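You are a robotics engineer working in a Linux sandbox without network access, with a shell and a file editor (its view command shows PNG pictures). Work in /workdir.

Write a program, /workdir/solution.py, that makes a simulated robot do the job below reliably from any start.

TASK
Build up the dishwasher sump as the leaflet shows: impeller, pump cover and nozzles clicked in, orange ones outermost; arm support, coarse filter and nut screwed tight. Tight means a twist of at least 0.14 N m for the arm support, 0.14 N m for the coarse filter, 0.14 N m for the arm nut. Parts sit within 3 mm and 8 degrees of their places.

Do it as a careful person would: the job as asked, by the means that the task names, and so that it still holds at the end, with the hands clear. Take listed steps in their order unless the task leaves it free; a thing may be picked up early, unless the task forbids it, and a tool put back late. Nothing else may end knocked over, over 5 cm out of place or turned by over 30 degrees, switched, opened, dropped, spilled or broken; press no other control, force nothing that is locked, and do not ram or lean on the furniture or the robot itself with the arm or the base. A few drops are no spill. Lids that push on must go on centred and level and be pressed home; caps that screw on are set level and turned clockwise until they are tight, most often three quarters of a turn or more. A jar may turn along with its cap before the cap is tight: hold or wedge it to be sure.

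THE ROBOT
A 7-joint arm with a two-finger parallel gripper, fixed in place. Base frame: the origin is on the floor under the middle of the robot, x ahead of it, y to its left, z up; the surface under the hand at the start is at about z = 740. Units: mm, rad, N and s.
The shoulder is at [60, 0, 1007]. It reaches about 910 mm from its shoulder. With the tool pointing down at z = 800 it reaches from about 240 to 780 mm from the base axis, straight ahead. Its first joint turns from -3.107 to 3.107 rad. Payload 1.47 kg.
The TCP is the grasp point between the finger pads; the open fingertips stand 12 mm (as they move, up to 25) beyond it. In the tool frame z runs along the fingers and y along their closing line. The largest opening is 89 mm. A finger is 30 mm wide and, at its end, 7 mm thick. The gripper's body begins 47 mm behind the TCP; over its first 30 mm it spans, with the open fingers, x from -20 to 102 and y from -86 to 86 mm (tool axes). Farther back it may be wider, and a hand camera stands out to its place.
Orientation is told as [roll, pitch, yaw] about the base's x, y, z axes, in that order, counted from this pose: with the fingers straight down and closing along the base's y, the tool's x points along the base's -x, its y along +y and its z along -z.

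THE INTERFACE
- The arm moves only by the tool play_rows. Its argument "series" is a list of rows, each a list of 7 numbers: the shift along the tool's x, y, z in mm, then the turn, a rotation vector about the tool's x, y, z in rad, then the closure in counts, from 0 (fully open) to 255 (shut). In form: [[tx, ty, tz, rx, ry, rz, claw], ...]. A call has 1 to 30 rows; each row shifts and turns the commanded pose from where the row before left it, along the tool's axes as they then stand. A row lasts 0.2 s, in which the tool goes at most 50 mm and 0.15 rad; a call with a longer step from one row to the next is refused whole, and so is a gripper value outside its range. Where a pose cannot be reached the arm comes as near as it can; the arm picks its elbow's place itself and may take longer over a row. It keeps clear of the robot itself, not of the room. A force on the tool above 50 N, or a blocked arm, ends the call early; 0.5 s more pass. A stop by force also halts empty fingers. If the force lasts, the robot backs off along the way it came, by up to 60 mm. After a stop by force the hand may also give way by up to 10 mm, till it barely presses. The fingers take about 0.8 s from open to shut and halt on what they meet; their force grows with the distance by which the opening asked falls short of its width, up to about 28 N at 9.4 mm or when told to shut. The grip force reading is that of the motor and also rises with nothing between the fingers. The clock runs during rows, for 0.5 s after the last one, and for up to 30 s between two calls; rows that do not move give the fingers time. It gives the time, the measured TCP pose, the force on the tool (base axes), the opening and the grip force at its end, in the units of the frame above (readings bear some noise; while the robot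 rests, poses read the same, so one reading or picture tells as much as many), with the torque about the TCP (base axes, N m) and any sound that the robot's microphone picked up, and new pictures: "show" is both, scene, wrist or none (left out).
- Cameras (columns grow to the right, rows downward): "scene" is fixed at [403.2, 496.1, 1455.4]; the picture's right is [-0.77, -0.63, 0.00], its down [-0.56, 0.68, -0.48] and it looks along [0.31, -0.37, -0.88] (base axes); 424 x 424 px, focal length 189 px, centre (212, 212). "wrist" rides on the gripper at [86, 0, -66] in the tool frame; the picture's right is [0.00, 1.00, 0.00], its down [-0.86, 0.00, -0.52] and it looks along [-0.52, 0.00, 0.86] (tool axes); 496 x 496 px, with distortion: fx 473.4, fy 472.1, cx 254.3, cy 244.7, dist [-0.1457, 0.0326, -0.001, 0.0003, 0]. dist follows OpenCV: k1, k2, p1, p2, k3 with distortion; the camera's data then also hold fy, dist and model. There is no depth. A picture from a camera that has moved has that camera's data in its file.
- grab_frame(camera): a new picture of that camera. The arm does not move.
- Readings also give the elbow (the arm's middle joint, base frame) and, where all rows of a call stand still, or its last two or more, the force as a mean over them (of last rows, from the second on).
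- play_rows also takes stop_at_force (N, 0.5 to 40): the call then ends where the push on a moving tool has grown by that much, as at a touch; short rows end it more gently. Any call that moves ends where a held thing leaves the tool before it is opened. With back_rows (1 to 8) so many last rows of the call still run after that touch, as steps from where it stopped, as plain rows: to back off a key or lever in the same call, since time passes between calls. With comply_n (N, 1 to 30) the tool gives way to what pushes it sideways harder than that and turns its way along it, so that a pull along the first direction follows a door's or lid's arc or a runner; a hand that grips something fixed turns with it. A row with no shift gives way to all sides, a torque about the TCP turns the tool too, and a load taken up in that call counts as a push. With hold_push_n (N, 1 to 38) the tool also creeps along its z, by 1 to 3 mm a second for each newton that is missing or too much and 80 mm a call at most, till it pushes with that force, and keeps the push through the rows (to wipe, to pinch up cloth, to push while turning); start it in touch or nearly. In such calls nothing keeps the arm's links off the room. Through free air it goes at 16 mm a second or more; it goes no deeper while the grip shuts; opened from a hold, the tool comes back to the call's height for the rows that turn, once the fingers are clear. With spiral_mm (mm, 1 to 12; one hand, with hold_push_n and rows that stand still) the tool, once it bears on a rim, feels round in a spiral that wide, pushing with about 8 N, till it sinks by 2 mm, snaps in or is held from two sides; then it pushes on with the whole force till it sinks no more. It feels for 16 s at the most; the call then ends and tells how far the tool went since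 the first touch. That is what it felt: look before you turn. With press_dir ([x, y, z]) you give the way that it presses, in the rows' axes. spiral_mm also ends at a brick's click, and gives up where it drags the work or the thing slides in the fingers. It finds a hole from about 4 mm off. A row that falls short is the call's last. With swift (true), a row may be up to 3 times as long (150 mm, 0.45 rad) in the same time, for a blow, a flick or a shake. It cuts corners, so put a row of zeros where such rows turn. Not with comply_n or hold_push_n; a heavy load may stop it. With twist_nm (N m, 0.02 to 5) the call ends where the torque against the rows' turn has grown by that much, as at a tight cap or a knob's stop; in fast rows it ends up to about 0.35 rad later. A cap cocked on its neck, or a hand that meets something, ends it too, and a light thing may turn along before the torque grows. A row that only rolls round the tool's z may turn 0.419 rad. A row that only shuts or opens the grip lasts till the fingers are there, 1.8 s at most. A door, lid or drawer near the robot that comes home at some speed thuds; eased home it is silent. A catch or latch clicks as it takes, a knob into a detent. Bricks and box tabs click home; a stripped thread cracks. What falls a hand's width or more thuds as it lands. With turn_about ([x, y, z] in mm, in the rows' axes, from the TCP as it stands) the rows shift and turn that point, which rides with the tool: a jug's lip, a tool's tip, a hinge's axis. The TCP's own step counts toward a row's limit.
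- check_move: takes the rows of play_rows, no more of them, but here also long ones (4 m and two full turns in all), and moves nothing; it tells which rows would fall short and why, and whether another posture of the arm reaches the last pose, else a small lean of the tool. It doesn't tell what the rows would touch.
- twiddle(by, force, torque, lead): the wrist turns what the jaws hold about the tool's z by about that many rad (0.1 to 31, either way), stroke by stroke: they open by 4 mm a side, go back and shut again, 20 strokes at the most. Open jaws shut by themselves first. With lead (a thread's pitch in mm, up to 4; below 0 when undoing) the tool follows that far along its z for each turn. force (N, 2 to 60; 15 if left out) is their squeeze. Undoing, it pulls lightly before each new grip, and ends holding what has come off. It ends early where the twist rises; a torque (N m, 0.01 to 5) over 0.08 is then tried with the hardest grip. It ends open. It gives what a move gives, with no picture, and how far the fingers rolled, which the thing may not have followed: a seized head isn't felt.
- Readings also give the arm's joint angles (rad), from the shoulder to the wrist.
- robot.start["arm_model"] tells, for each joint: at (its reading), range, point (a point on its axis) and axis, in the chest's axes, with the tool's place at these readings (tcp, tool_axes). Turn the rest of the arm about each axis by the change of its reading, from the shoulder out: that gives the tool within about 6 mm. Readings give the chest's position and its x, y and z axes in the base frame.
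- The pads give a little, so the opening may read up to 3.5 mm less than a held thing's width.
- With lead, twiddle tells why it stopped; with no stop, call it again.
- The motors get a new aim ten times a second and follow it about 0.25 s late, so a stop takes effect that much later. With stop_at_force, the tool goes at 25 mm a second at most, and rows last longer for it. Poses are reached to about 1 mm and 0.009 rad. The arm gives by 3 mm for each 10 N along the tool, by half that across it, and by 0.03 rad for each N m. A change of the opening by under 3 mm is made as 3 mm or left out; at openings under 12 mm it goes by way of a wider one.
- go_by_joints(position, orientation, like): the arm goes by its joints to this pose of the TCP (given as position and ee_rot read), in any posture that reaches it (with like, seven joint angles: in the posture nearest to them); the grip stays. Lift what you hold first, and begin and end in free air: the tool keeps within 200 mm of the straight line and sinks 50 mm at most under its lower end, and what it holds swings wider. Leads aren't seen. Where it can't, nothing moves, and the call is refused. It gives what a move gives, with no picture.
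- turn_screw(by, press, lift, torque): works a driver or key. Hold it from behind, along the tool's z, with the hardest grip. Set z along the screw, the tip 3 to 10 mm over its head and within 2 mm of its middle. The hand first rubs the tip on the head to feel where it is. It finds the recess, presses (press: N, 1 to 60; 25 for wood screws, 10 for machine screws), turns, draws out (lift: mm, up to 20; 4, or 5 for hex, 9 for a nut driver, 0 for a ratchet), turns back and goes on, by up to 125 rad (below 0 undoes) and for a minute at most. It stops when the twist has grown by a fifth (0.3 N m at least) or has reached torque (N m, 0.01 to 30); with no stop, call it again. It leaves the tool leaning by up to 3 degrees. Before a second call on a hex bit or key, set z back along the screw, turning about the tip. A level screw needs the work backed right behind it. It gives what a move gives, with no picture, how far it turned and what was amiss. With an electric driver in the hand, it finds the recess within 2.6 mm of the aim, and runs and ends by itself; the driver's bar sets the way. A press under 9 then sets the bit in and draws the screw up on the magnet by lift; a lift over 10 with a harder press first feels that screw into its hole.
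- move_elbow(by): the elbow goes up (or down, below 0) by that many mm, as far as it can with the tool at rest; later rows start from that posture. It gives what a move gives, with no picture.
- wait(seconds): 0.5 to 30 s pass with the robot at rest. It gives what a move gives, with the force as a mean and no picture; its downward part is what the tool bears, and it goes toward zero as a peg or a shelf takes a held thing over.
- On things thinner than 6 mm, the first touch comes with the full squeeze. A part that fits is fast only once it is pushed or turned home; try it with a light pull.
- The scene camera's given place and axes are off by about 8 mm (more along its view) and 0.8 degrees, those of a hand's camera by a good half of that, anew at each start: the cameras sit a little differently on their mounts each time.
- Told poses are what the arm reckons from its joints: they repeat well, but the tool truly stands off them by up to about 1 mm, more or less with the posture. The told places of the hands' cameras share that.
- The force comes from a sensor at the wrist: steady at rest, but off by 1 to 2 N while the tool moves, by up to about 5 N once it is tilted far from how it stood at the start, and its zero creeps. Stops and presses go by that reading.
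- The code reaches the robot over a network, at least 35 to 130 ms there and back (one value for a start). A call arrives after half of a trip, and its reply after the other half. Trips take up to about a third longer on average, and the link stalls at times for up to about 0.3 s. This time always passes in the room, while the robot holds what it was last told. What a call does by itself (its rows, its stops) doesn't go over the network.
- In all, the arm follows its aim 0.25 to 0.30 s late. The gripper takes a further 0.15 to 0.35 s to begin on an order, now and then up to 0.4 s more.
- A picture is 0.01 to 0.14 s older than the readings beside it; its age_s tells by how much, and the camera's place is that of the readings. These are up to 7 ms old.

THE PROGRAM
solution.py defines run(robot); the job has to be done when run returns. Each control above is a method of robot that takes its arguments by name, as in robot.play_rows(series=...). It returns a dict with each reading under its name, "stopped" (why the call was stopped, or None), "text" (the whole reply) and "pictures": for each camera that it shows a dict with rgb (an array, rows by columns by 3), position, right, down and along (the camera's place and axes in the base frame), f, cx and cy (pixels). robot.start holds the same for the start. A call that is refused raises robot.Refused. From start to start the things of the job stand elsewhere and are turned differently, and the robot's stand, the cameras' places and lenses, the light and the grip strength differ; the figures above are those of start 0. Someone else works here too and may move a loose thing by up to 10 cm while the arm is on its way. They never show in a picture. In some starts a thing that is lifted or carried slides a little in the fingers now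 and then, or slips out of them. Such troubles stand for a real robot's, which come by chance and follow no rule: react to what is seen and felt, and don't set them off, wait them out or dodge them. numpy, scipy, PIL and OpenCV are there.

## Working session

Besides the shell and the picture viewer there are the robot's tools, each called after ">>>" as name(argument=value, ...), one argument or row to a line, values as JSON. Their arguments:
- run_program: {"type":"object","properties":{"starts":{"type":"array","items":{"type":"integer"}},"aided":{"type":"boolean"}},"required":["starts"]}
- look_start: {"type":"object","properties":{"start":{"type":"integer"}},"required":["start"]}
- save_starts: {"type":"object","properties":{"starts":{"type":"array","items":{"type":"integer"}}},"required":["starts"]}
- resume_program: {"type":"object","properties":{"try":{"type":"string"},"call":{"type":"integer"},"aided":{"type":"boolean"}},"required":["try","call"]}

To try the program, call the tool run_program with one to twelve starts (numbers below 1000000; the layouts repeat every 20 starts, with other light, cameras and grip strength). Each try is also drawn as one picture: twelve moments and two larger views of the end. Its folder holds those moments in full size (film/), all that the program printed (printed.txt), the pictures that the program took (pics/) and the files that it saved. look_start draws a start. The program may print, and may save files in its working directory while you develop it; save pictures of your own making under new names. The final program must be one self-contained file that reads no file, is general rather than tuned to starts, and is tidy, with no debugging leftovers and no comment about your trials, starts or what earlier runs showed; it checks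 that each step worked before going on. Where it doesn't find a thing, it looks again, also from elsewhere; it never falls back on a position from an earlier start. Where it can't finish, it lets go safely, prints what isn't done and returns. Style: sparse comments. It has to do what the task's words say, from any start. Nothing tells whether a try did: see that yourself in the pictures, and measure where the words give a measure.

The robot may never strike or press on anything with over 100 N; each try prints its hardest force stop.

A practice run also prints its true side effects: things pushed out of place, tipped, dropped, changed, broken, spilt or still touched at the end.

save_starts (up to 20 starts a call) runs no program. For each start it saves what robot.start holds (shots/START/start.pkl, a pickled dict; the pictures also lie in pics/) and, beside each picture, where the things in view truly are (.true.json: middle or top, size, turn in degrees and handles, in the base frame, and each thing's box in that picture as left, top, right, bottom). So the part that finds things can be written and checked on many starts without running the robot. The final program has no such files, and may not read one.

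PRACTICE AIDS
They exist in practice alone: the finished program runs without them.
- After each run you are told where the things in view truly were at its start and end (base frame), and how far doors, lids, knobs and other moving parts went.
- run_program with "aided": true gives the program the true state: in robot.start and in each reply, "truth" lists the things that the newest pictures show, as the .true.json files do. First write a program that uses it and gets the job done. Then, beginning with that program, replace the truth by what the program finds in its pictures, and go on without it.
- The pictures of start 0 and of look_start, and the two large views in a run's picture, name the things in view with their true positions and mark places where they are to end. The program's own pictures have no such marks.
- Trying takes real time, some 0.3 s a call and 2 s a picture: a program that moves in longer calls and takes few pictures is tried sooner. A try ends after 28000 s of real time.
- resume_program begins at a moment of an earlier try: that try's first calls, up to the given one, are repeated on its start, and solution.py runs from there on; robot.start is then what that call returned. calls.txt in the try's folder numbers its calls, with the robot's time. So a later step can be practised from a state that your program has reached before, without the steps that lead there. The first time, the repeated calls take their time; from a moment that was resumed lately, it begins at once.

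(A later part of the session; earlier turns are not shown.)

```bash
cd /workdir/runs; sed -n '/=== STEP 9/,$p' 016_start45/log.txt | cut -c1-230 | grep -v -E "landed|way [0-9]" | head -120
```

```text
[236 524] === STEP 9 spray arm after call 236 cpu 36
[236 524] route spray arm [376.32 110.22 749.16] Hold(width=38, low=16.8, high=20, across=None) 0.0 3.9912650002962584 None
[237 526]    . play_ {'series': 1} p [546.8, 2.9, 915.5] F [ 0.3 -0.5  0.1] T [0.08, 0.05, 0.0] w 51.9   
[238 532]    . play_ {'series': 30, 'show': 'wrist'} p [375.9, 110.3, 824.7] F [ 0.9 -0.3 -0.7] T [0.09, 0.04, 0.0] w 51.9   
[238 532] measure #69 spray arm share 0.82 moved [ 0.1  -0.35  0.  ] tool [-0.18 -0.32 -0.  ] rot [ 0.   -0.    0.03] ERR [-0.58 -0.14 -0.84] tilt 0.0/0.0 yaw 91.1/-89.0
[239 533]    . play_ {'series': 1} p [376.8, 109.6, 810.9] F [ 0.4 -0.4 -0.1] T [0.07, 0.05, 0.0] w 51.9   
[240 536]    . play_ {'series': 6, 'stop_at_force': 9} p [375.8, 110.3, 780.1] F [ 0.4 -0.5 -0.1] T [0.07, 0.04, 0.0] w 51.9   
[241 538]    . play_ {'series': 1} p [375.8, 110.3, 780.2] F [ 0.4 -0.4  0.5] T [0.05, 0.08, 0.01] w 38.3   
[242 538]    . play_ {'series': 1, 'show': 'wrist'} p [375.8, 110.4, 780.2] F [ 0.2 -0.6 -0. ] T [0.1, 0.06, 0.01] w 38.3   
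[242 538] closed #70 spray arm share 0.69 moved [0.13 0.2  0.  ] tool [-0.07  0.22  0.  ] rot [0. 0. 0.] ERR [-0.37  0.52 -0.83] tilt 0.0/0.0 yaw 91.1/-89.0
[243 540]    . play_ {'series': 3} p [374.8, 110.6, 818.8] F [ 0.4 -0.8 -0.9] T [0.12, 0.05, 0.0] w 38.3   
[244 547]    . play_ {'series': 29, 'show': 'wrist'} p [546.3, 2.5, 961.5] F [ 0.4 -0.6 -1.1] T [0.09, 0.05, 0.0] w 38.3   
[244 547] still #71 spray arm share 0.61 moved [ 1.3   0.13 -0.  ] tool [ 1.28 -0.26  0.  ] rot [-0.   -0.    0.21] ERR [-0.11  0.59 -0.54] tilt 0.1/0.0 yaw -81.4/99.0
[244 547] slid #72 spray arm share 0.61 moved [1.37 0.12 0.11] tool [ 1.35 -0.26 -0.12] rot [-0.   -0.08  0.23] ERR [-0.04  0.58 -0.42] tilt 0.1/0.0 yaw -81.4/99.0
[244 547] base #73 sump share 0.85 moved [0.82 0.14 0.  ] tool [ 0.81 -0.22 -0.  ] rot [ 0.    0.   -0.18] ERR [-0.06  0.62 -0.34] tilt 0.0/0.0 yaw -81.1/-81.0
[245 548]    . play_ {'series': 2} p [545.8, 2.7, 941.9] F [ 0.5 -0.8 -0.8] T [0.12, 0.07, 0.0] w 38.3   
[246 552]    . play_ {'series': 16, 'stop_at_force': 4} p [546.1, 1.9, 896.3] F [ 0.8 -0.9  0.6] T [0.12, 0.06, -0.01] w 38.3 STOP in row 14: the force on the tool chan  
[246 552] contact [-0.33 -0.32  0.1 ]
[247 553]    . play_ {'series': 3} p [546.1, 2.0, 896.3] F [ 0.7 -0.9  0.4] T [0.11, 0.05, -0.01] w 38.3   
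[247 553] in [-0.34 -0.3   0.1 ]
[248 554]    . play_ {'series': 1} p [546.1, 2.0, 896.3] F [ 0.5 -0.7  0.3] T [0.09, 0.04, 0.0] w 46.1   
[249 556]    . play_ {'series': 4} p [545.9, 2.0, 941.1] F [ 0.3 -0.6  0.1] T [0.11, 0.04, 0.0] w 46.1   
[250 556]    . play_ {'series': 1, 'show': 'wrist'} p [546.0, 1.9, 941.2] F [ 0.3 -0.5  0.1] T [0.1, 0.05, 0.0] w 46.1   
[250 556] seated #74 spray arm share 0.56 moved [-0.5  -0.23  0.41] tool [-0.48  0.28 -0.4 ] rot [0. 0. 0.] ERR [ 0.44  0.16 -0.43] tilt 0.0/0.0 yaw -81.1/99.0
[250 556] === STEP 10 blue nozzle after call 250 cpu 38
[250 556] route blue nozzle [323.5   30.28 748.81] Hold(width=17, low=9.5, high=16, across=None) 0.0 2.2065685061984714 None
[251 558]    . play_ {'series': 1} p [545.9, 1.9, 941.1] F [ 0.3 -0.5  0.1] T [0.1, 0.07, -0.01] w 31.3   
[252 561]    . play_ {'series': 11, 'show': 'wrist'} p [323.3, 30.1, 818.6] F [ 1.1  0.1 -0.5] T [0.07, 0.04, 0.0] w 31.3   
[252 561] measure #75 blue nozzle share 0.83 moved [0.23 0.06 0.  ] tool [ 0.12 -0.21 -0.  ] rot [0. 0. 0.] ERR [-0.26  0.34 -0.19] tilt 0.0/0.0 yaw 0.0/-73.0
[253 562]    . play_ {'series': 1} p [323.2, 30.0, 804.6] F [ 0.4 -0.2  0. ] T [0.04, 0.05, 0.0] w 31.3   
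[254 564]    . play_ {'series': 6, 'stop_at_force': 9} p [323.7, 30.1, 773.5] F [ 0.5 -0.4 -0. ] T [0.05, 0.06, 0.0] w 31.3   
[255 566]    . play_ {'series': 1} p [323.7, 30.1, 773.5] F [ 0.4 -0.4  0. ] T [0.07, 0.07, 0.0] w 16.8   
[256 566]    . play_ {'series': 1, 'show': 'wrist'} p [323.7, 30.1, 773.5] F [ 0.4 -0.4  0. ] T [0.07, 0.07, 0.0] w 16.8   
[256 566] closed #76 blue nozzle share 0.71 moved [0.33 0.51 0.  ] tool [-0.12 -0.6  -0.  ] rot [0. 0. 0.] ERR [-0.09 -0.32 -1.18] tilt 0.0/1.0 yaw 0.0/-73.0
[257 568]    . play_ {'series': 3} p [323.6, 30.0, 814.0] F [ 0.5 -0.4  0.3] T [0.07, 0.07, 0.0] w 16.8   
[258 571]    . play_ {'series': 13, 'show': 'wrist'} p [539.5, 51.2, 930.3] F [ 1.  -0.1 -0.2] T [0.07, 0.04, 0.0] w 16.8   
[258 571] still #77 blue nozzle share 0.69 moved [ 0.38 -0.   -0.  ] tool [ 0.37  0.06 -0.  ] rot [0. 0. 0.] ERR [ 0.65  0.07 -0.38] tilt 0.3/0.0 yaw 53.8/-19.0
[258 571] slid #78 blue nozzle share 0.79 moved [-1.13 -0.2  -1.59] tool [-1.14  0.01  1.6 ] rot [-0.   -0.19  0.  ] ERR [-0.86 -0.12 -1.98] tilt 0.4/0.0 yaw 53.8/-19.0
[258 571] base #79 sump share 0.93 moved [-0.12 -0.52  0.  ] tool [-0.2  0.5  0. ] rot [ 0.   -0.    0.04] ERR [-0.18  0.1  -0.34] tilt 0.0/0.0 yaw -81.2/-81.0
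[258 571] base #80 spray arm share 0.69 moved [-0.04 -0.36  0.36] tool [-0.09  0.35 -0.36] rot [ 0.53  0.   -0.04] ERR [ 0.75 -0.49 -0.48] tilt 0.5/0.0 yaw -81.1/99.0
[259 572]    . play_ {'series': 2} p [538.6, 49.9, 911.9] F [ 0.5 -0.6 -0.1] T [0.1, 0.06, 0.0] w 16.8   
[260 574]    . play_ {'series': 9, 'stop_at_force': 4} p [538.7, 51.0, 905.3] F [0.4 0.2 1. ] T [0.16, 0.05, 0.0] w 16.8 STOP in row 4: the force on the tool chang  
[260 574] contact [-0.04  0.24  2.98]
[261 575]    . play_ {'series': 3} p [538.6, 51.0, 905.3] F [0.4 0.4 1. ] T [0.12, 0.05, 0.01] w 16.8   
[262 576]    . play_ {'series': 1, 'show': 'wrist'} p [538.6, 51.0, 905.3] F [0.3 0.4 1. ] T [0.11, 0.05, 0.0] w 16.8   
[262 576] here #81 blue nozzle share 0.70 moved [ 0.04 -0.17  0.  ] tool [ 0.02  0.18 -0.  ] rot [0. 0. 0.] ERR [-0.06 -0.08 -0.38] tilt 0.4/1.0 yaw 53.8/-19.0
[262 576] there #82 blue nozzle share 0.27 moved [-1.19  0.79 -2.98] tool [-1.07 -0.96  2.98] rot [ 0.19 -0.17 -0.04] ERR [-1.3   0.89 -3.36] tilt 0.5/1.0 yaw 53.9/-19.0
[263 584]    . play_ {'series': 5, 'hold_push_n': 9, 'spiral_mm': 4} p [536.3, 51.1, 897.7] F [0.4 0.7 7.1] T [0.09, 0.08, -0.01] w 16.8 STOP in row 5: it sank and bears again, or is held from two sides; the commanded pose is now 
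[264 585]    . play_ {'series': 6, 'stop_at_force': 4} p [536.7, 51.1, 897.6] F [ 0.4 -0.6  0.7] T [0.06, 0.03, 0.0] w 16.8 STOP in row 3: the force on the tool chang  
[264 585] contact [-2.17  0.28 -4.72]
[265 586]    . play_ {'series': 3} p [536.7, 51.1, 897.6] F [ 0.4 -0.6  0.5] T [0.05, 0.04, 0.0] w 16.8   
[265 586] in [-2.17  0.28 -1.72]
[266 588]    . play_ {'series': 1} p [536.7, 51.2, 897.6] F [ 0.4 -0.5  0.2] T [0.09, 0.06, -0.01] w 25.5   
[267 589]    . play_ {'series': 3} p [536.7, 50.8, 943.0] F [ 0.4 -0.5  0.3] T [0.09, 0.05, 0.0] w 25.5   
[268 590]    . play_ {'series': 1, 'show': 'wrist'} p [536.3, 50.9, 942.4] F [ 0.4 -0.6  0.2] T [0.07, 0.05, -0.01] w 25.5   
[268 590] base #83 spray arm share 0.67 moved [0.05 0.18 0.05] tool [ 0.08 -0.17 -0.04] rot [-0.34  0.01 -2.37] ERR [-0.2  -0.31 -0.43] tilt 0.2/0.0 yaw -78.8/101.0
[268 590] seated #84 blue nozzle share 0.75 moved [-1.11 -0.44 -1.55] tool [-1.17  0.28  1.55] rot [0. 0. 0.] ERR [-1.04  0.26 -2.17] tilt 0.2/3.0 yaw 56.2/-20.0
[268 590] === STEP 11 blue nozzle after call 268 cpu 39
[268 590] route blue nozzle [317.63 164.19 748.81] Hold(width=17, low=9.5, high=16, across=None) 0.0 1.5735803656178455 None
[269 591]    . play_ {'series': 1} p [536.2, 50.9, 942.4] F [ 0.4 -0.6  0.2] T [0.1, 0.04, 0.0] w 31.6   
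[270 594]    . play_ {'series': 13, 'show': 'wrist'} p [318.3, 164.4, 818.5] F [ 0.6 -0.  -0.4] T [0.07, 0.03, 0.0] w 31.6   
[270 594] measure #85 blue nozzle share 0.87 moved [ 0.17 -0.45  0.  ] tool [-0.2   0.44  0.  ] rot [0. 0. 0.] ERR [-0.2  -0.27 -0.19] tilt 0.0/0.0 yaw 0.0/78.0
[271 595]    . play_ {'series': 1} p [318.1, 163.9, 804.7] F [ 0.4 -0.4  0. ] T [0.08, 0.05, 0.0] w 31.6   
[272 598]    . play_ {'series': 6, 'stop_at_force': 9} p [318.4, 164.5, 773.5] F [ 0.6 -0.5 -0.1] T [0.1, 0.06, 0.0] w 31.6   
[273 599]    . play_ {'series': 1} p [318.4, 164.5, 773.5] F [ 0.5 -0.6 -0. ] T [0.1, 0.08, 0.01] w 16.8   
[274 600]    . play_ {'series': 1, 'show': 'wrist'} p [318.4, 164.5, 773.5] F [ 0.5 -0.6 -0. ] T [0.1, 0.08, 0.0] w 16.8   
[274 600] closed #86 blue nozzle share 0.72 moved [ 0.56 -0.42  0.  ] tool [0.1  0.69 0.  ] rot [0. 0. 0.] ERR [ 0.29 -0.63 -1.19] tilt 0.0/0.0 yaw 0.0/78.0
[275 601]    . play_ {'series': 3} p [319.2, 164.5, 813.6] F [ 0.4 -0.6 -0.2] T [0.09, 0.05, -0.01] w 16.8   
[276 604]    . play_ {'series': 12, 'show': 'wrist'} p [529.5, 94.9, 931.6] F [ 0.7 -0.6  0. ] T [0.04, 0.06, 0.0] w 16.8   
[276 604] still #87 blue nozzle share 0.72 moved [0.39 0.08 0.  ] tool [ 0.4  -0.03 -0.  ] rot [0. 0. 0.] ERR [ 0.04 -0.2  -1.09] tilt 0.2/0.0 yaw -36.4/42.0
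[276 604] slid #88 blue nozzle share 0.78 moved [-0.62 -0.07 -1.07] tool [-0.63 -0.03  1.07] rot [-0.  -0.4 -0. ] ERR [-0.97 -0.35 -2.16] tilt 0.2/0.0 yaw -36.4/42.0
[276 604] base #89 sump share 0.79 moved [-0.27  0.42  0.  ] tool [-0.21 -0.45 -0.  ] rot [-0.   -0.    0.08] ERR [-0.45  0.52 -0.34] tilt 0.0/0.0 yaw -81.3/-81.0
[276 604] base #90 spray arm share 0.72 moved [ 0.42 -0.33  0.07] tool [ 0.37  0.39 -0.06] rot [-0.06  0.   -0.13] ERR [-0.14 -0.24 -0.36] tilt 0.1/0.0 yaw -78.7/101.0
[277 606]    . play_ {'series': 2} p [528.9, 94.7, 912.3] F [ 0.3 -0.9 -0.1] T [0.15, 0.04, 0.0] w 16.8   
[278 607]    . play_ {'series': 9, 'stop_at_force': 4} p [529.6, 95.1, 901.6] F [ 0.3 -0.8  0.6] T [0.12, 0.06, 0.0] w 16.8 STOP in row 5: the force on the tool chang  
[278 607] contact [ 0.9   0.07 -0.59]
[279 609]    . play_ {'series': 3} p [529.8, 95.2, 901.6] F [ 0.3 -0.8  0.4] T [0.11, 0.06, 0.0] w 16.8   
[280 610]    . play_ {'series': 24, 'stop_at_force': 7} p [529.4, 95.5, 901.6] F [ 0.3 -0.8  0.6] T [0.1, 0.07, 0.0] w 16.8 STOP in row 6: the force on the tool chang  
[281 612]    . play_ {'series': 24, 'stop_at_force': 11} p [529.7, 95.5, 901.5] F [ 0.2 -0.8  0.6] T [0.13, 0.05, 0.0] w 16.8 STOP in row 7: the force on the tool chang  
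[282 614]    . play_ {'series': 24, 'stop_at_force': 15} p [529.9, 95.3, 901.5] F [-0.1 -0.6  0.5] T [0.09, 0.01, 0.0] w 16.8 STOP in row 8: the force on the tool chang  
[283 617]    . play_ {'series': 24, 'stop_at_force': 20} p [529.8, 95.6, 901.1] F [-0.1 -0.6  1. ] T [0.09, 0.03, 0.0] w 16.8 STOP in row 12: the force on the tool chan  
[284 622]    . play_ {'series': 24, 'stop_at_force': 26} p [531.0, 95.0, 893.8] F [ 0.2 -0.5  0.9] T [0.1, 0.05, 0.0] w 16.5 STOP in row 21: the force on the tool chan  
[285 639]    . play_ {'series': 5, 'hold_push_n': 25, 'spiral_mm': 4} p [531.4, 96.1, 893.9] F [ 0.2 -0.4  8. ] T [0.02, 0.12, -0.02] w 16.5  {'the tool went since the first touch': [0.1, 1.0, 0.0]} 
[285 639] TROUBLE the blue nozzle did not click in
[286 640]    . play_ {'series': 3} p [531.5, 96.1, 893.9] F [-1.6 -0.8  7.9] T [0.04, 0.11, -0.02] w 16.5   
[287 642]    . play_ {'series': 5} p [531.7, 95.8, 939.5] F [ 0.  -0.7  0.1] T [0.1, 0.01, 0.0] w 16.5   
[288 645]    . play_ {'series': 11, 'show': 'wrist'} p [519.3, 283.7, 808.7] F [ 0.4 -0.5 -0.4] T [0.12, 0.02, 0.0] w 16.5   
[288 645] still #91 blue nozzle share 0.12 moved [0.22 0.11 0.  ] tool [ 0.25 -0.    0.  ] rot [0. 0. 0.] ERR [ 0.96  0.62 -7.98] tilt 0.2/2.0 yaw -20.1/58.0
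[288 645] slid #92 blue nozzle share 0.66 moved [-2.07 -1.16  6.55] tool [-2.35  0.18 -6.55] rot [-0.  -3.2 -0. ] ERR [-1.33 -0.64 -1.43] tilt 3.3/2.0 yaw -20.2/58.0
[289 646]    . play_ {'series': 1} p [520.3, 284.6, 780.3] F [ 0.2 -0.7 -0.1] T [0.11, 0.02, 0.0] w 16.5   
[290 648]    . play_ {'series': 8, 'stop_at_force': 3} p [520.7, 284.5, 765.9] F [ 0.3 -0.4  0. ] T [0.1, 0.03, 0.0] w 16.5 STOP in row 7: the force on the tool chang  
[290 648] put down [-0.37 -0.29 -1.19]
[291 649]    . play_ {'series': 1} p [520.7, 284.4, 765.9] F [ 0.2 -0.6 -0.1] T [0.1, 0.03, 0.01] w 27.3   
[292 651]    . play_ {'series': 4} p [518.1, 283.0, 810.7] F [ 0.5 -0.5 -0.1] T [0.09, 0.07, 0.0] w 27.3   
[292 651] route blue nozzle [519.46 283.85 748.81] Hold(width=17, low=9.5, high=16, across=None) 0.0 1.5695292283626363 None
[293 652]    . play_ {'series': 1} p [518.1, 282.9, 810.7] F [ 0.4 -0.6 -0.1] T [0.1, 0.06, 0.0] w 31.3   
[294 653]    . play_ {'series': 3, 'show': 'wrist'} p [520.0, 284.1, 819.3] F [-0.  -0.8 -0. ] T [0.11, 0.01, 0.0] w 31.3   
[294 653] measure #93 blue nozzle share 0.82 moved [1.29 0.09 0.  ] tool [ 1.2   0.47 -0.  ] rot [ -0.06  -0.   -20.  ] ERR [-0.25 -0.07 -1.19] tilt 0.0/0.0 yaw 0.0/57.0
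[294 653] route blue nozzle [520.75 283.93 748.81] Hold(width=17, low=9.5, high=16, across=None) 0.0 1.5659940909747205 None
[295 654]    . play_ {'series': 1} p [519.9, 284.1, 819.2] F [ 0.2 -0.7 -0.1] T [0.11, 0.01, -0.01] w 31.3   
[296 656]    . play_ {'series': 3, 'show': 'wrist'} p [521.3, 284.2, 818.8] F [ 0.2 -0.6 -0.2] T [0.09, 0.02, -0.01] w 31.3   
[296 656] measure #94 blue nozzle share 0.85 moved [-0.27 -0.    0.  ] tool [-0.24 -0.14  0.  ] rot [0. 0. 0.] ERR [-0.53 -0.07 -1.19] tilt 0.0/0.0 yaw 0.0/57.0
[297 657]    . play_ {'series': 1} p [521.1, 283.9, 805.3] F [ 0.3 -0.6  0.1] T [0.1, 0.03, 0.0] w 31.3   
[298 659]    . play_ {'series': 6, 'stop_at_force': 9} p [520.3, 283.9, 773.6] F [ 0.3 -0.7  0.1] T [0.12, 0.02, 0.0] w 31.3   
[299 660]    . play_ {'series': 1} p [520.3, 283.9, 773.6] F [ 0.3 -0.6  0.1] T [0.1, 0.03, 0.0] w 16.8   
[300 661]    . play_ {'series': 1, 'show': 'wrist'} p [520.3, 283.9, 773.6] F [ 0.2 -0.6  0.1] T [0.11, 0.04, 0.0] w 16.8   
[300 661] closed #95 blue nozzle share 0.70 moved [ 0.02 -0.29  0.  ] tool [-0.13  0.26  0.  ] rot [0. 0. 0.] ERR [ 0.47 -0.31 -1.19] tilt 0.0/0.0 yaw 0.0/58.0
[301 662]    . play_ {'series': 3} p [520.3, 283.4, 813.8] F [ 0.2 -0.8  0. ] T [0.12, 0.02, -0.01] w 16.8   
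[302 665]    . play_ {'series': 11, 'show': 'wrist'} p [528.3, 94.4, 931.5] F [ 0.2 -1.   0.1] T [0.1, 0.06, -0.01] w 16.8   
[302 665] still #96 blue nozzle share 0.71 moved [-0.41 -0.05  0.  ] tool [-0.41 -0.01 -0.  ] rot [0. 0. 0.] ERR [-0.09  0.3  -1.28] tilt 0.4/0.0 yaw -21.2/36.0
[302 665] slid #97 blue nozzle share 0.75 moved [-1.26 -0.17 -0.81] tool [-1.27 -0.03  0.82] rot [ 0.   -0.66 -0.  ] ERR [-0.94  0.19 -2.1 ] tilt 1.0/0.0 yaw -21.2/36.0
[302 665] base #98 sump share 0.88 moved [-0.06  0.05  0.  ] tool [-0.06 -0.06  0.  ] rot [-0.    0.   -0.01] ERR [-0.51  0.56 -0.34] tilt 0.0/0.0 yaw -81.3/-81.0
[302 665] base #99 spray arm share 0.67 moved [ 0.25 -0.13  0.11] tool [ 0.23  0.17 -0.11] rot [-0.04 -0.02  4.31] ERR [ 0.05 -0.32 -0.25] tilt 0.1/0.0 yaw -83.0/97.0
[303 667]    . play_ {'series': 3} p [536.8, 96.1, 912.4] F [ 0.2 -0.5  0. ] T [0.09, 0.02, -0.01] w 16.8   
[304 669]    . play_ {'series': 9, 'stop_at_force': 4} p [536.3, 96.4, 901.3] F [ 0.6 -0.7  0.7] T [0.08, 0.05, -0.01] w 16.8 STOP in row 5: the force on the tool chang  
[304 669] contact [ 0.5   0.35 -0.96]
[305 670]    . play_ {'series': 3} p [536.3, 96.4, 901.3] F [ 0.4 -0.6  0.4] T [0.08, 0.07, 0.0] w 16.8   
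[306 672]    . play_ {'series': 24, 'stop_at_force': 7} p [536.4, 96.4, 901.3] F [ 0.1 -0.7  0.9] T [0.11, 0.04, -0.01] w 16.8 STOP in row 6: the force on the tool chang  
[307 674]    . play_ {'series': 24, 'stop_at_force': 11} p [536.4, 96.1, 901.3] F [ 0.2 -0.6  1.1] T [0.12, 0.06, 0.0] w 16.8 STOP in row 7: the force on the tool chang  
[308 676]    . play_ {'series': 24, 'stop_at_force': 15} p [536.7, 96.4, 901.1] F [ 0.  -0.4  1.1] T [0.1, 0.04, -0.01] w 16.8 STOP in row 10: the force on the tool chan  
```

```bash
cd /workdir/runs; grep -n "snap" 016_start4*/log.txt | cut -c1-330; sed -n '/=== STEP 11/,$p' 016_start45/log.txt | cut -c1-330 | grep -E "contact|spiral|stop_at_force': 2|base|in \[" | tail -32; ls 016_start45 | head -20; ls 016_start45/film
```

```text
016_start43/log.txt:168:[78 190]    . play_ {'series': 24, 'stop_at_force': 20} p [662.9, 159.9, 809.4] F [-0.6 -0.2 -0.7] T [-0.01, -0.05, -0.02] w 13.3 STOP in row 13: the force on the tool chan {'heard': 'snap'} 
016_start43/log.txt:223:[109 249]    . play_ {'series': 24, 'stop_at_force': 26} p [663.3, 160.3, 805.4] F [ 0.8  0.2 -0.3] T [0.04, -0.18, -0.02] w 46.4 STOP in row 18: the force on the tool chan {'heard': 'snap'} 
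016_start45/log.txt:158:[72 176]    . play_ {'series': 24, 'stop_at_force': 20} p [487.0, 58.8, 809.1] F [-0.4  0.4 -1. ] T [-0.07, 0.03, -0.02] w 13.9 STOP in row 10: the force on the tool chan {'heard': 'snap'} 
016_start45/log.txt:190:[90 208]    . play_ {'series': 24, 'stop_at_force': 20} p [488.3, 59.1, 805.2] F [0.  0.  0.9] T [-0.02, 0.08, 0.0] w 46.7 STOP in row 12: the force on the tool chan {'heard': 'snap'} 
016_start45/log.txt:514:[263 584]    . play_ {'series': 5, 'hold_push_n': 9, 'spiral_mm': 4} p [536.3, 51.1, 897.7] F [0.4 0.7 7.1] T [0.09, 0.08, -0.01] w 16.8 STOP in row 5: it sank and bears again, or is held from two sides; the commanded pose is now the measured one {'the tool went since the first touch': [-2.5, -0.4, -4.7],
016_start46/log.txt:158:[72 182]    . play_ {'series': 24, 'stop_at_force': 20} p [529.1, 4.3, 808.4] F [-0.2 -0.5  1.4] T [0.08, 0.04, 0.01] w 13.9 STOP in row 11: the force on the tool chan {'heard': 'snap'} 
016_start46/log.txt:212:[102 236]    . play_ {'series': 24, 'stop_at_force': 20} p [527.6, 4.4, 806.8] F [ 0.3 -0.1  0.7] T [0.02, -0.05, -0.01] w 46.5 STOP in row 11: the force on the tool chan {'heard': 'snap'} 
[276 604] base #89 sump share 0.79 moved [-0.27  0.42  0.  ] tool [-0.21 -0.45 -0.  ] rot [-0.   -0.    0.08] ERR [-0.45  0.52 -0.34] tilt 0.0/0.0 yaw -81.3/-81.0
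[276 604] base #90 spray arm share 0.72 moved [ 0.42 -0.33  0.07] tool [ 0.37  0.39 -0.06] rot [-0.06  0.   -0.13] ERR [-0.14 -0.24 -0.36] tilt 0.1/0.0 yaw -78.7/101.0
[278 607] contact [ 0.9   0.07 -0.59]
[283 617]    . play_ {'series': 24, 'stop_at_force': 20} p [529.8, 95.6, 901.1] F [-0.1 -0.6  1. ] T [0.09, 0.03, 0.0] w 16.8 STOP in row 12: the force on the tool chan  
[284 622]    . play_ {'series': 24, 'stop_at_force': 26} p [531.0, 95.0, 893.8] F [ 0.2 -0.5  0.9] T [0.1, 0.05, 0.0] w 16.5 STOP in row 21: the force on the tool chan  
[285 639]    . play_ {'series': 5, 'hold_push_n': 25, 'spiral_mm': 4} p [531.4, 96.1, 893.9] F [ 0.2 -0.4  8. ] T [0.02, 0.12, -0.02] w 16.5  {'the tool went since the first touch': [0.1, 1.0, 0.0]} 
[302 665] base #98 sump share 0.88 moved [-0.06  0.05  0.  ] tool [-0.06 -0.06  0.  ] rot [-0.    0.   -0.01] ERR [-0.51  0.56 -0.34] tilt 0.0/0.0 yaw -81.3/-81.0
[302 665] base #99 spray arm share 0.67 moved [ 0.25 -0.13  0.11] tool [ 0.23  0.17 -0.11] rot [-0.04 -0.02  4.31] ERR [ 0.05 -0.32 -0.25] tilt 0.1/0.0 yaw -83.0/97.0
[304 669] contact [ 0.5   0.35 -0.96]
[309 679]    . play_ {'series': 24, 'stop_at_force': 20} p [536.8, 95.9, 900.9] F [ 0.1 -1.   0.7] T [0.08, 0.03, -0.01] w 16.8 STOP in row 12: the force on the tool chan  
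[310 684]    . play_ {'series': 24, 'stop_at_force': 26} p [536.8, 95.8, 894.1] F [-0.1 -0.5  1. ] T [0.08, 0.04, 0.0] w 16.8 STOP in row 21: the force on the tool chan  
[311 701]    . play_ {'series': 5, 'hold_push_n': 25, 'spiral_mm': 4} p [538.1, 95.0, 893.7] F [0.1 0.1 7.8] T [-0.01, 0.01, -0.03] w 16.8  {'the tool went since the first touch': [0.2, -0.9, -0.1]} 
[326 724] base #106 sump share 0.85 moved [ 0.22 -0.12  0.  ] tool [0.2  0.16 0.  ] rot [ 0.  0. -0.] ERR [-0.3   0.44 -0.34] tilt 0.0/0.0 yaw -81.3/-81.0
[326 724] base #107 spray arm share 0.77 moved [ 0.11 -0.08  0.11] tool [ 0.09  0.1  -0.11] rot [-0.14 -0.04  4.98] ERR [ 0.38 -0.53 -0.14] tilt 0.1/0.0 yaw -88.0/92.0
[328 728] contact [ 1.09  0.5  -1.08]
[333 738]    . play_ {'series': 24, 'stop_at_force': 20} p [545.3, 96.8, 900.5] F [ 0.  -0.3  1. ] T [0.09, 0.01, -0.01] w 16.8 STOP in row 13: the force on the tool chan  
[334 743]    . play_ {'series': 24, 'stop_at_force': 26} p [545.9, 96.3, 893.7] F [ 0.1 -0.6  1.2] T [0.09, 0.04, 0.0] w 16.8 STOP in row 21: the force on the tool chan  
[335 760]    . play_ {'series': 5, 'hold_push_n': 25, 'spiral_mm': 4} p [547.5, 95.5, 893.6] F [ 0.5 -0.4  7.9] T [0.03, 0.05, 0.02] w 16.8  {'the tool went since the first touch': [0.9, -0.7, 0.1]} 
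[350 785] base #114 sump share 0.84 moved [0.1  0.12 0.  ] tool [ 0.12 -0.11  0.  ] rot [ 0.    0.   -0.03] ERR [-0.19  0.56 -0.34] tilt 0.0/0.0 yaw -81.2/-81.0
[350 785] base #115 spray arm share 0.74 moved [-0.05  0.11  0.1 ] tool [-0.03 -0.12 -0.1 ] rot [-0.01 -0.    1.44] ERR [ 0.46 -0.29 -0.05] tilt 0.1/0.0 yaw -89.4/91.0
[352 788] contact [ 1.07 -0.01 -1.16]
[357 799]    . play_ {'series': 24, 'stop_at_force': 20} p [547.3, 96.6, 899.9] F [-0.3 -0.4  0.9] T [0.08, -0.01, -0.01] w 16.8 STOP in row 13: the force on the tool chan  
[358 804]    . play_ {'series': 24, 'stop_at_force': 26} p [548.1, 96.7, 894.0] F [-0.2 -0.7  1.7] T [0.07, 0.05, 0.0] w 16.8 STOP in row 21: the force on the tool chan  
[359 821]    . play_ {'series': 5, 'hold_push_n': 25, 'spiral_mm': 4} p [548.2, 97.5, 893.6] F [0.4 0.3 7.8] T [0.02, -0.01, 0.03] w 16.8  {'the tool went since the first touch': [-0.8, 1.0, -0.3]} 
calls.txt
film
film.png
log.txt
o001.pkl
o001_measure_diverterdisc.jpg
o002.pkl
o002_closed_diverterdisc.jpg
o003.pkl
o003_still_diverterdisc.jpg
o004.pkl
o004_slid_diverterdisc.jpg
o005.pkl
o005_base_sump.jpg
o006.pkl
o006_here_diverterdisc.jpg
o007.pkl
o007_there_diverterdisc.jpg
o008.pkl
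o008_seated_diverterdisc.jpg
00_0s.png
01_28s.png
02_71s.png
03_110s.png
04_145s.png
05_184s.png
06_251s.png
07_318s.png
08_404s.png
09_499s.png
10_674s.png
11_835s.png
```

```bash
cd /workdir/runs; sed -n '/=== STEP 10/,$p' 016_start46/log.txt | cut -c1-250 | grep -v -E "landed|way [0-9]" | head -90
```

```text
[265 572] === STEP 10 blue nozzle after call 265 cpu 42
[265 572] route blue nozzle [380.17 178.76 748.95] Hold(width=17, low=9.5, high=16, across=None) 0.0 2.2214841974069937 None
[266 574]    . play_ {'series': 1} p [575.4, -61.8, 925.0] F [0.2 0.  0.4] T [-0.02, 0.05, -0.01] w 31.6   
[267 580]    . play_ {'series': 30} p [380.2, 179.4, 819.0] F [0.1 0.2 0.5] T [-0.03, 0.01, 0.0] w 31.6   
[268 581]    . play_ {'series': 1, 'show': 'wrist'} p [379.9, 179.2, 818.8] F [0.  0.  0.5] T [0.0, 0.0, -0.01] w 31.6   
[268 581] measure #79 blue nozzle share 0.17 moved [ 3.74  2.29 -1.23] tool [2.29 3.74 1.22] rot [ 52.39 -90.61 -90.81] ERR [ 62.91 -11.94  -1.28] tilt 90.0/0.0 yaw 120.0/47.0
[269 584]    . play_ {'series': 11, 'show': 'wrist'} p [375.1, 132.3, 1027.4] F [-0.2 -0.3  0.5] T [0.0, 0.0, -0.01] w 31.6   
[270 586]    . play_ {'series': 4, 'show': 'wrist'} p [337.6, 199.7, 1027.3] F [-0.4  0.8  0.5] T [-0.03, 0.03, -0.01] w 31.6   
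[270 586] search blue nozzle None [380.17 178.76 748.95] [400.36 110.66 748.95]
[270 586] route blue nozzle [400.36 110.66 748.95] Hold(width=17, low=9.5, high=16, across=None) 0.0 1.5941871759789905 None
[271 587]    . play_ {'series': 1} p [337.8, 199.6, 1027.3] F [0.  0.1 0.4] T [-0.04, 0.03, -0.02] w 31.6   
[272 589]    . play_ {'series': 8, 'show': 'wrist'} p [400.1, 110.9, 818.6] F [ 0.4  0.2 -0.1] T [-0.03, 0.01, -0.01] w 31.6   
[272 589] measure #80 blue nozzle share 0.88 moved [-0.61  0.18  0.  ] tool [-0.15 -0.61  0.  ] rot [0. 0. 0.] ERR [-1.24 -1.16 -1.05] tilt 0.0/0.0 yaw 0.0/137.0
[273 590]    . play_ {'series': 1} p [399.6, 111.3, 805.0] F [0.1 0.1 0.5] T [-0.02, 0.02, -0.01] w 31.6   
[274 593]    . play_ {'series': 6, 'stop_at_force': 9} p [399.2, 110.9, 773.6] F [0.2 0.2 0.3] T [-0.03, 0.02, 0.0] w 31.6   
[275 594]    . play_ {'series': 1} p [399.1, 110.9, 773.6] F [0.1 0.1 0.4] T [-0.03, 0.03, -0.01] w 16.7   
[276 595]    . play_ {'series': 1, 'show': 'wrist'} p [399.2, 110.9, 773.6] F [0.1 0.1 0.4] T [-0.04, 0.01, -0.01] w 16.7   
[276 595] closed #81 blue nozzle share 0.73 moved [-0.62 -0.27  0.  ] tool [-0.54 -0.4   0.  ] rot [0. 0. 0.] ERR [-1.28 -1.13 -1.05] tilt 0.0/0.0 yaw -0.0/138.0
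[277 596]    . play_ {'series': 3} p [399.8, 110.9, 814.0] F [ 0.2 -0.1  0.7] T [0.01, 0.02, -0.01] w 16.7   
[278 599]    . play_ {'series': 14, 'show': 'wrist'} p [577.1, -12.5, 930.2] F [0.3 0.  0.5] T [-0.04, 0.0, -0.01] w 16.7   
[278 599] still #82 blue nozzle share 0.68 moved [-0.27 -0.27  0.  ] tool [-0.26  0.28 -0.  ] rot [0. 0. 0.] ERR [-1.94  0.22 -0.45] tilt 0.1/0.0 yaw -62.0/76.0
[278 599] slid #83 blue nozzle share 0.76 moved [-1.65 -0.18 -1.47] tool [-1.64  0.24  1.47] rot [ 0.   -0.21 -0.  ] ERR [-3.32  0.32 -1.92] tilt 0.3/0.0 yaw -62.0/76.0
[278 599] base #84 sump share 0.88 moved [4.22 1.5  0.  ] tool [ 4.16 -1.66 -0.01] rot [0.   0.   0.11] ERR [ 3.22  1.29 -0.2 ] tilt 0.0/0.0 yaw -92.3/-92.0
[278 599] base #85 spray arm share 0.18 moved [-0.21  0.01  0.18] tool [-0.21 -0.01 -0.18] rot [ 1.26  0.01 -1.63] ERR [ 2.39  1.36 -0.52] tilt 1.3/0.0 yaw -90.7/-92.0
[278 599] base #86 spray arm share 0.18 moved [-0.21  0.04  0.2 ] tool [-0.21 -0.03 -0.19] rot [ 1.32  0.01 -1.58] ERR [ 2.39  1.38 -0.51] tilt 1.3/0.0 yaw -90.7/-92.0
[278 599] TROUBLE the spray arm is not where it should be
[279 601]    . play_ {'series': 3} p [577.0, -12.3, 930.2] F [-0.1  0.2  0.6] T [-0.03, -0.02, -0.01] w 16.7   
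[280 602]    . play_ {'series': 2} p [576.9, -12.2, 943.7] F [-0.3  0.1  0.3] T [-0.01, -0.05, -0.01] w 16.7   
[281 605]    . play_ {'series': 17, 'show': 'wrist'} p [497.6, -241.3, 936.6] F [0.3 0.  0.6] T [-0.01, 0.03, 0.0] w 0.0 STOP in row 12: the held thing left the tool; the commanded pose is now the measured one {'heard': 'thud'} 
[281 605] TROUBLE a move was stopped in row 12: the held thing left the tool; the commanded pose is now the measured one
[282 606]    . play_ {'series': 3} p [497.7, -241.2, 936.6] F [0.1 0.2 0.4] T [-0.02, 0.02, -0.01] w 0.0   
[282 606] LOST blue nozzle [ 497.51 -241.33  911.95]
[283 608]    . play_ {'series': 7, 'show': 'wrist'} p [433.4, -252.2, 1022.8] F [-0.6 -0.6  1. ] T [0.14, 0.01, 0.05] w 0.0   
[284 610]    . play_ {'series': 4, 'show': 'wrist'} p [472.1, -180.9, 1022.4] F [-0.3 -0.6  0.8] T [0.15, 0.01, 0.06] w 0.0   
[284 610] search blue nozzle None [ 497.51 -241.33  911.95] [ 490.43 -201.92  748.95]
[284 610] route blue nozzle [ 490.43 -201.92  748.95] Hold(width=17, low=9.5, high=16, across=None) 0.0 1.6991729551235273 None
[285 612]    . play_ {'series': 1} p [472.0, -181.1, 1022.5] F [-0.3 -1.   0.8] T [0.13, 0.02, 0.05] w 30.7   
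[286 614]    . play_ {'series': 11, 'show': 'wrist'} p [490.7, -202.2, 819.3] F [ 0.4 -0.1 -0.2] T [-0.02, 0.01, -0.01] w 30.7   
[286 614] measure #87 blue nozzle share 0.58 moved [-1.1  -1.11 -1.23] tool [1.11 1.1  1.23] rot [-82.57  42.49 -42.34] ERR [-0.67  0.96 -1.28] tilt 90.0/90.0 yaw 54.4/144.0
[286 614] route blue nozzle [ 489.33 -203.04  747.72] Hold(width=17, low=9.5, high=16, across=None) -105.00000000000001 1.7375624999703592 [ 473.68 -232.25  747.72]
[287 618]    . play_ {'series': 1} p [490.5, -202.1, 819.4] F [0.1 0.  0.1] T [-0.03, 0.01, -0.01] w 30.7   
[288 620]    . play_ {'series': 7, 'show': 'wrist'} p [481.9, -214.1, 813.6] F [ 0.2  0.3 -0.1] T [-0.03, -0.01, -0.02] w 30.7   
[288 620] measure #88 blue nozzle share 0.66 moved [-0.   -0.04  0.  ] tool [ 0.03 -0.02 -0.01] rot [0.29 0.   1.07] ERR [-0.67  0.92 -1.28] tilt 90.0/90.0 yaw 53.3/144.0
[289 621]    . play_ {'series': 1} p [483.4, -210.5, 800.1] F [ 0.  -0.1  0.2] T [0.0, 0.01, -0.01] w 30.7   
[290 623]    . play_ {'series': 6, 'stop_at_force': 9} p [488.0, -203.7, 770.1] F [-0.   0.1  0.1] T [-0.04, 0.0, -0.01] w 30.7   
[291 625]    . play_ {'series': 1} p [488.0, -203.7, 770.1] F [-0.1  0.1  0.2] T [-0.04, 0.0, -0.01] w 16.7   
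[292 625]    . play_ {'series': 1, 'show': 'wrist'} p [488.0, -203.7, 770.1] F [-0.1  0.1  0.2] T [-0.02, -0.01, -0.02] w 16.7   
[292 625] closed #89 blue nozzle share 0.58 moved [0.52 0.6  0.  ] tool [-0.77 -0.05  0.21] rot [0. 0. 0.] ERR [-0.72  0.95 -1.28] tilt 90.0/90.0 yaw 45.5/144.0
[293 627]    . play_ {'series': 3} p [487.4, -202.8, 810.1] F [0.4 0.3 0.2] T [-0.06, 0.07, -0.02] w 16.7   
[294 633]    . play_ {'series': 30} p [478.4, -235.0, 880.0] F [-0.3 -0.8  0.6] T [0.12, -0.01, 0.02] w 16.7   
[295 636]    . play_ {'series': 9, 'show': 'wrist'} p [477.2, -239.7, 805.3] F [ 0.5 -0.9  0.6] T [0.12, 0.02, 0.0] w 16.7   
[295 636] still #90 blue nozzle share 0.65 moved [-0.1  -1.36  0.32] tool [-1.24 -0.65  0.  ] rot [0. 0. 0.] ERR [-1.32 -0.21 -0.76] tilt 90.0/90.0 yaw 24.3/25.0
[295 636] slid #91 blue nozzle share 0.74 moved [-0.1  -1.41  0.15] tool [-1.24 -0.67  0.17] rot [0.   2.34 0.  ] ERR [-1.32 -0.26 -0.93] tilt 92.3/90.0 yaw 111.6/25.0
[296 637]    . play_ {'series': 1} p [477.2, -238.8, 782.4] F [-0.1 -0.4  0.9] T [0.09, 0.01, 0.0] w 16.7   
[297 638]    . play_ {'series': 8, 'stop_at_force': 3} p [476.9, -238.4, 769.7] F [-0.7  0.1  2.1] T [0.08, -0.04, 0.01] w 16.7 STOP in row 7: the force on the tool chang  
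[297 638] put down [-0.22  0.21 -0.07]
[298 640]    . play_ {'series': 1} p [476.9, -238.4, 769.7] F [-0.3 -0.3  0.9] T [0.08, -0.02, 0.01] w 26.7   
[299 641]    . play_ {'series': 4} p [471.5, -227.7, 813.1] F [-0.3 -0.2  0.6] T [0.03, -0.03, 0.0] w 26.7   
[299 641] route blue nozzle [ 477.67 -241.04  747.72] Hold(width=17, low=9.5, high=16, across=None) 90.0 1.609311634821624 [ 470.91 -234.15  747.72]
[300 644]    . play_ {'series': 1} p [471.6, -228.0, 813.1] F [-0.2 -0.6  0.6] T [0.09, -0.02, 0.0] w 31.6   
[301 650]    . play_ {'series': 30} p [478.2, -243.6, 815.1] F [0.5 0.  0.4] T [0.0, 0.07, -0.01] w 31.6   
[302 651]    . play_ {'series': 1, 'show': 'wrist'} p [478.1, -243.7, 815.2] F [ 0.4 -0.   0.4] T [0.01, 0.06, -0.01] w 31.6   
[302 651] measure #92 blue nozzle share 0.69 moved [-0.21  1.11  0.  ] tool [-1.09 -0.27 -0.  ] rot [ 0.   0.  -0.5] ERR [-1.54  0.06 -0.28] tilt 90.0/90.0 yaw -65.1/25.0
[303 652]    . play_ {'series': 1} p [478.2, -242.6, 801.0] F [ 0.2 -0.1  0.1] T [0.01, 0.02, -0.02] w 31.6   
[304 655]    . play_ {'series': 6, 'stop_at_force': 9} p [478.6, -243.0, 770.1] F [-0.   0.2  0.2] T [-0.04, -0.01, -0.01] w 31.6   
[305 656]    . play_ {'series': 1} p [478.6, -243.0, 770.1] F [-0.1  0.2  0.3] T [-0.04, -0.03, -0.01] w 16.7   
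[306 657]    . play_ {'series': 1, 'show': 'wrist'} p [478.6, -243.0, 770.1] F [-0.2  0.2  0.3] T [-0.04, 0.0, -0.01] w 16.7   
[306 657] closed #93 blue nozzle share 0.63 moved [-0.72  0.52  0.  ] tool [-0.77  0.43 -0.  ] rot [0. 0. 0.] ERR [-1.48  0.48 -1.28] tilt 90.0/90.0 yaw -64.9/25.0
[307 658]    . play_ {'series': 3} p [478.5, -242.5, 809.3] F [0.  0.1 0.3] T [-0.01, 0.0, -0.01] w 16.7   
[308 660]    . play_ {'series': 5, 'show': 'wrist'} p [479.6, -243.3, 804.5] F [ 0.1 -0.4  0.4] T [0.05, 0.04, -0.01] w 16.7   
[308 660] still #94 blue nozzle share 0.64 moved [-0.86  0.66 -0.  ] tool [-1.07  0.15 -0.  ] rot [0. 0. 0.] ERR [-1.55  0.67 -1.88] tilt 90.0/90.0 yaw -135.8/45.0
[308 660] slid #95 blue nozzle share 0.68 moved [-1.7   1.51 -1.16] tool [-2.27  0.16  1.16] rot [ 0.  -0.2 -0. ] ERR [-2.39  1.53 -3.04] tilt 90.2/90.0 yaw 163.4/45.0
[309 660]    . play_ {'series': 1} p [480.1, -243.5, 781.5] F [-0.1 -0.1  0.1] T [0.01, -0.01, -0.01] w 16.7   
[310 662]    . play_ {'series': 8, 'stop_at_force': 3} p [480.1, -244.0, 769.3] F [-0.4  0.4  1.3] T [-0.02, -0.01, -0.01] w 16.7 STOP in row 6: the force on the tool chang  
[310 662] put down [-0.65  0.08 -0.8 ]
[311 664]    . play_ {'series': 1} p [480.1, -244.0, 769.3] F [-0.2  0.1  0.5] T [-0.03, -0.01, -0.01] w 26.7   
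[312 665]    . play_ {'series': 4} p [480.5, -243.6, 814.0] F [ 0.1 -0.3  0.2] T [0.04, 0.0, -0.01] w 26.7   
[312 665] route blue nozzle [ 477.67 -241.04  747.72] Hold(width=17, low=9.5, high=16, across=None) 90.0 1.5954222113960983 [ 470.91 -234.15  747.72]
[313 668]    . play_ {'series': 1} p [480.4, -244.0, 813.7] F [ 0.  -0.1  0.2] T [0.03, 0.01, -0.02] w 31.6   
[314 669]    . play_ {'series': 3, 'show': 'wrist'} p [479.8, -242.3, 815.9] F [ 0.3 -0.1  0.2] T [0.03, 0.03, -0.02] w 31.6   
[314 669] measure #96 blue nozzle share 0.72 moved [-1.08  0.15  0.  ] tool [-0.87  0.66  0.  ] rot [ 0.    0.   -0.35] ERR [-2.42  1.11 -0.28] tilt 90.0/90.0 yaw -45.3/44.0
[315 670]    . play_ {'series': 1} p [479.1, -243.2, 801.5] F [ 0.1 -0.1  0.2] T [0.0, 0.03, -0.01] w 31.6   
[316 673]    . play_ {'series': 6, 'stop_at_force': 9} p [478.9, -242.9, 769.9] F [0.2 0.1 0.3] T [-0.02, 0.02, -0.01] w 31.6   
[317 674]    . play_ {'series': 1} p [478.8, -242.8, 769.9] F [0.2 0.1 0.3] T [-0.02, 0.03, -0.01] w 16.7   
[318 675]    . play_ {'series': 1, 'show': 'wrist'} p [478.9, -242.8, 769.9] F [0.2 0.1 0.3] T [-0.03, 0.03, -0.01] w 16.7   
[318 675] closed #97 blue nozzle share 0.58 moved [ 0.45 -0.99  0.  ] tool [1.02 0.38 0.  ] rot [0. 0. 0.] ERR [-1.71  0.27 -1.28] tilt 90.0/90.0 yaw -45.6/45.0
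[319 676]    . play_ {'series': 3} p [479.2, -242.4, 809.9] F [0.2 0.  0.2] T [0.0, 0.04, -0.02] w 16.7   
[320 677]    . play_ {'series': 3, 'show': 'wrist'} p [480.3, -243.1, 803.8] F [0.2 0.2 0.1] T [-0.03, 0.03, -0.02] w 16.7   
[320 677] still #98 blue nozzle share 0.59 moved [-0.17 -0.2   0.  ] tool [0.02 0.26 0.  ] rot [0. 0. 0.] ERR [-1.94  0.76 -1.38] tilt 90.0/90.0 yaw -45.6/45.0
[320 677] slid #99 blue nozzle share 0.68 moved [-1.01  0.7  -1.27] tool [-1.21  0.21  1.27] rot [0.   0.34 0.  ] ERR [-2.78  1.66 -2.65] tilt 89.7/90.0 yaw -44.8/45.0
```

```bash
cd /workdir/runs; sed -n 514p 016_start45/log.txt; grep -n "snap" 015_start*/log.txt | cut -c1-420; sed -n '/=== STEP 10/,$p' 015_start42/log.txt | cut -c1-330 | grep -v -E "landed|way [0-9]" | head -60
```

```text
[263 584]    . play_ {'series': 5, 'hold_push_n': 9, 'spiral_mm': 4} p [536.3, 51.1, 897.7] F [0.4 0.7 7.1] T [0.09, 0.08, -0.01] w 16.8 STOP in row 5: it sank and bears again, or is held from two sides; the commanded pose is now the measured one {'the tool went since the first touch': [-2.5, -0.4, -4.7], 'heard': 'snap'} 
015_start41/log.txt:121:[59 162]    . play_ {'series': 8, 'hold_push_n': 25} p [468.0, 30.8, 809.5] F [-10.31  -0.64  22.3 ] T [-0.06, 0.32, 0.03] w 13.2  {'heard': 'snap'} 
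015_start41/log.txt:185:[93 244]    . play_ {'series': 8, 'hold_push_n': 25} p [469.2, 30.4, 806.6] F [-10.27  -0.01  21.85] T [-0.07, 0.25, -0.07] w 46.4  {'heard': 'snap'} 
015_start47/log.txt:130:[70 166]    . play_ {'series': 8, 'hold_push_n': 25} p [600.3, 100.2, 809.1] F [-10.74  -2.    21.21] T [-0.16, 0.38, -0.03] w 14.1  {'heard': 'snap'} 
015_start47/log.txt:156:[84 197]    . play_ {'series': 5, 'hold_push_n': 25, 'spiral_mm': 4} p [601.1, 100.4, 809.0] F [-3.12  0.3  10.78] T [-0.03, 0.02, 0.01] w 46.4 STOP stopped in row 5: it sank and bears again, or is held from t {'the tool went since the first touch': [-1.1, 0.7, -10.6], 'heard': 'snap', 'stopped in row 5': 'it sank and bears again, or is held from two sides; the commanded pose is now the measur
015_start47/log.txt:161:heard: snap
015_start47/log.txt:532:[277 665]    . play_ {'series': 5, 'hold_push_n': 25, 'spiral_mm': 4} p [652.4, 83.6, 896.3] F [-1.   -0.51  8.36] T [-0.03, 0.0, -0.03] w 16.7 STOP stopped in row 5: it sank and bears again, or is held from t {'the tool went since the first touch': [2.0, 0.8, -5.8], 'heard': 'snap', 'stopped in row 5': 'it sank and bears again, or is held from two sides; the commanded pose is now the measured
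015_start47/log.txt:537:heard: snap
015_start53/log.txt:115:[58 151]    . play_ {'series': 8, 'hold_push_n': 25} p [529.7, 207.4, 809.3] F [-10.11  -4.1   21.21] T [-0.2, 0.27, -0.04] w 13.3  {'heard': 'snap'} 
015_start53/log.txt:141:[72 178]    . play_ {'series': 8, 'hold_push_n': 25} p [530.6, 208.0, 805.4] F [-9.95 -3.37 20.78] T [-0.14, 0.29, 0.05] w 46.4  {'heard': 'snap'} 
```

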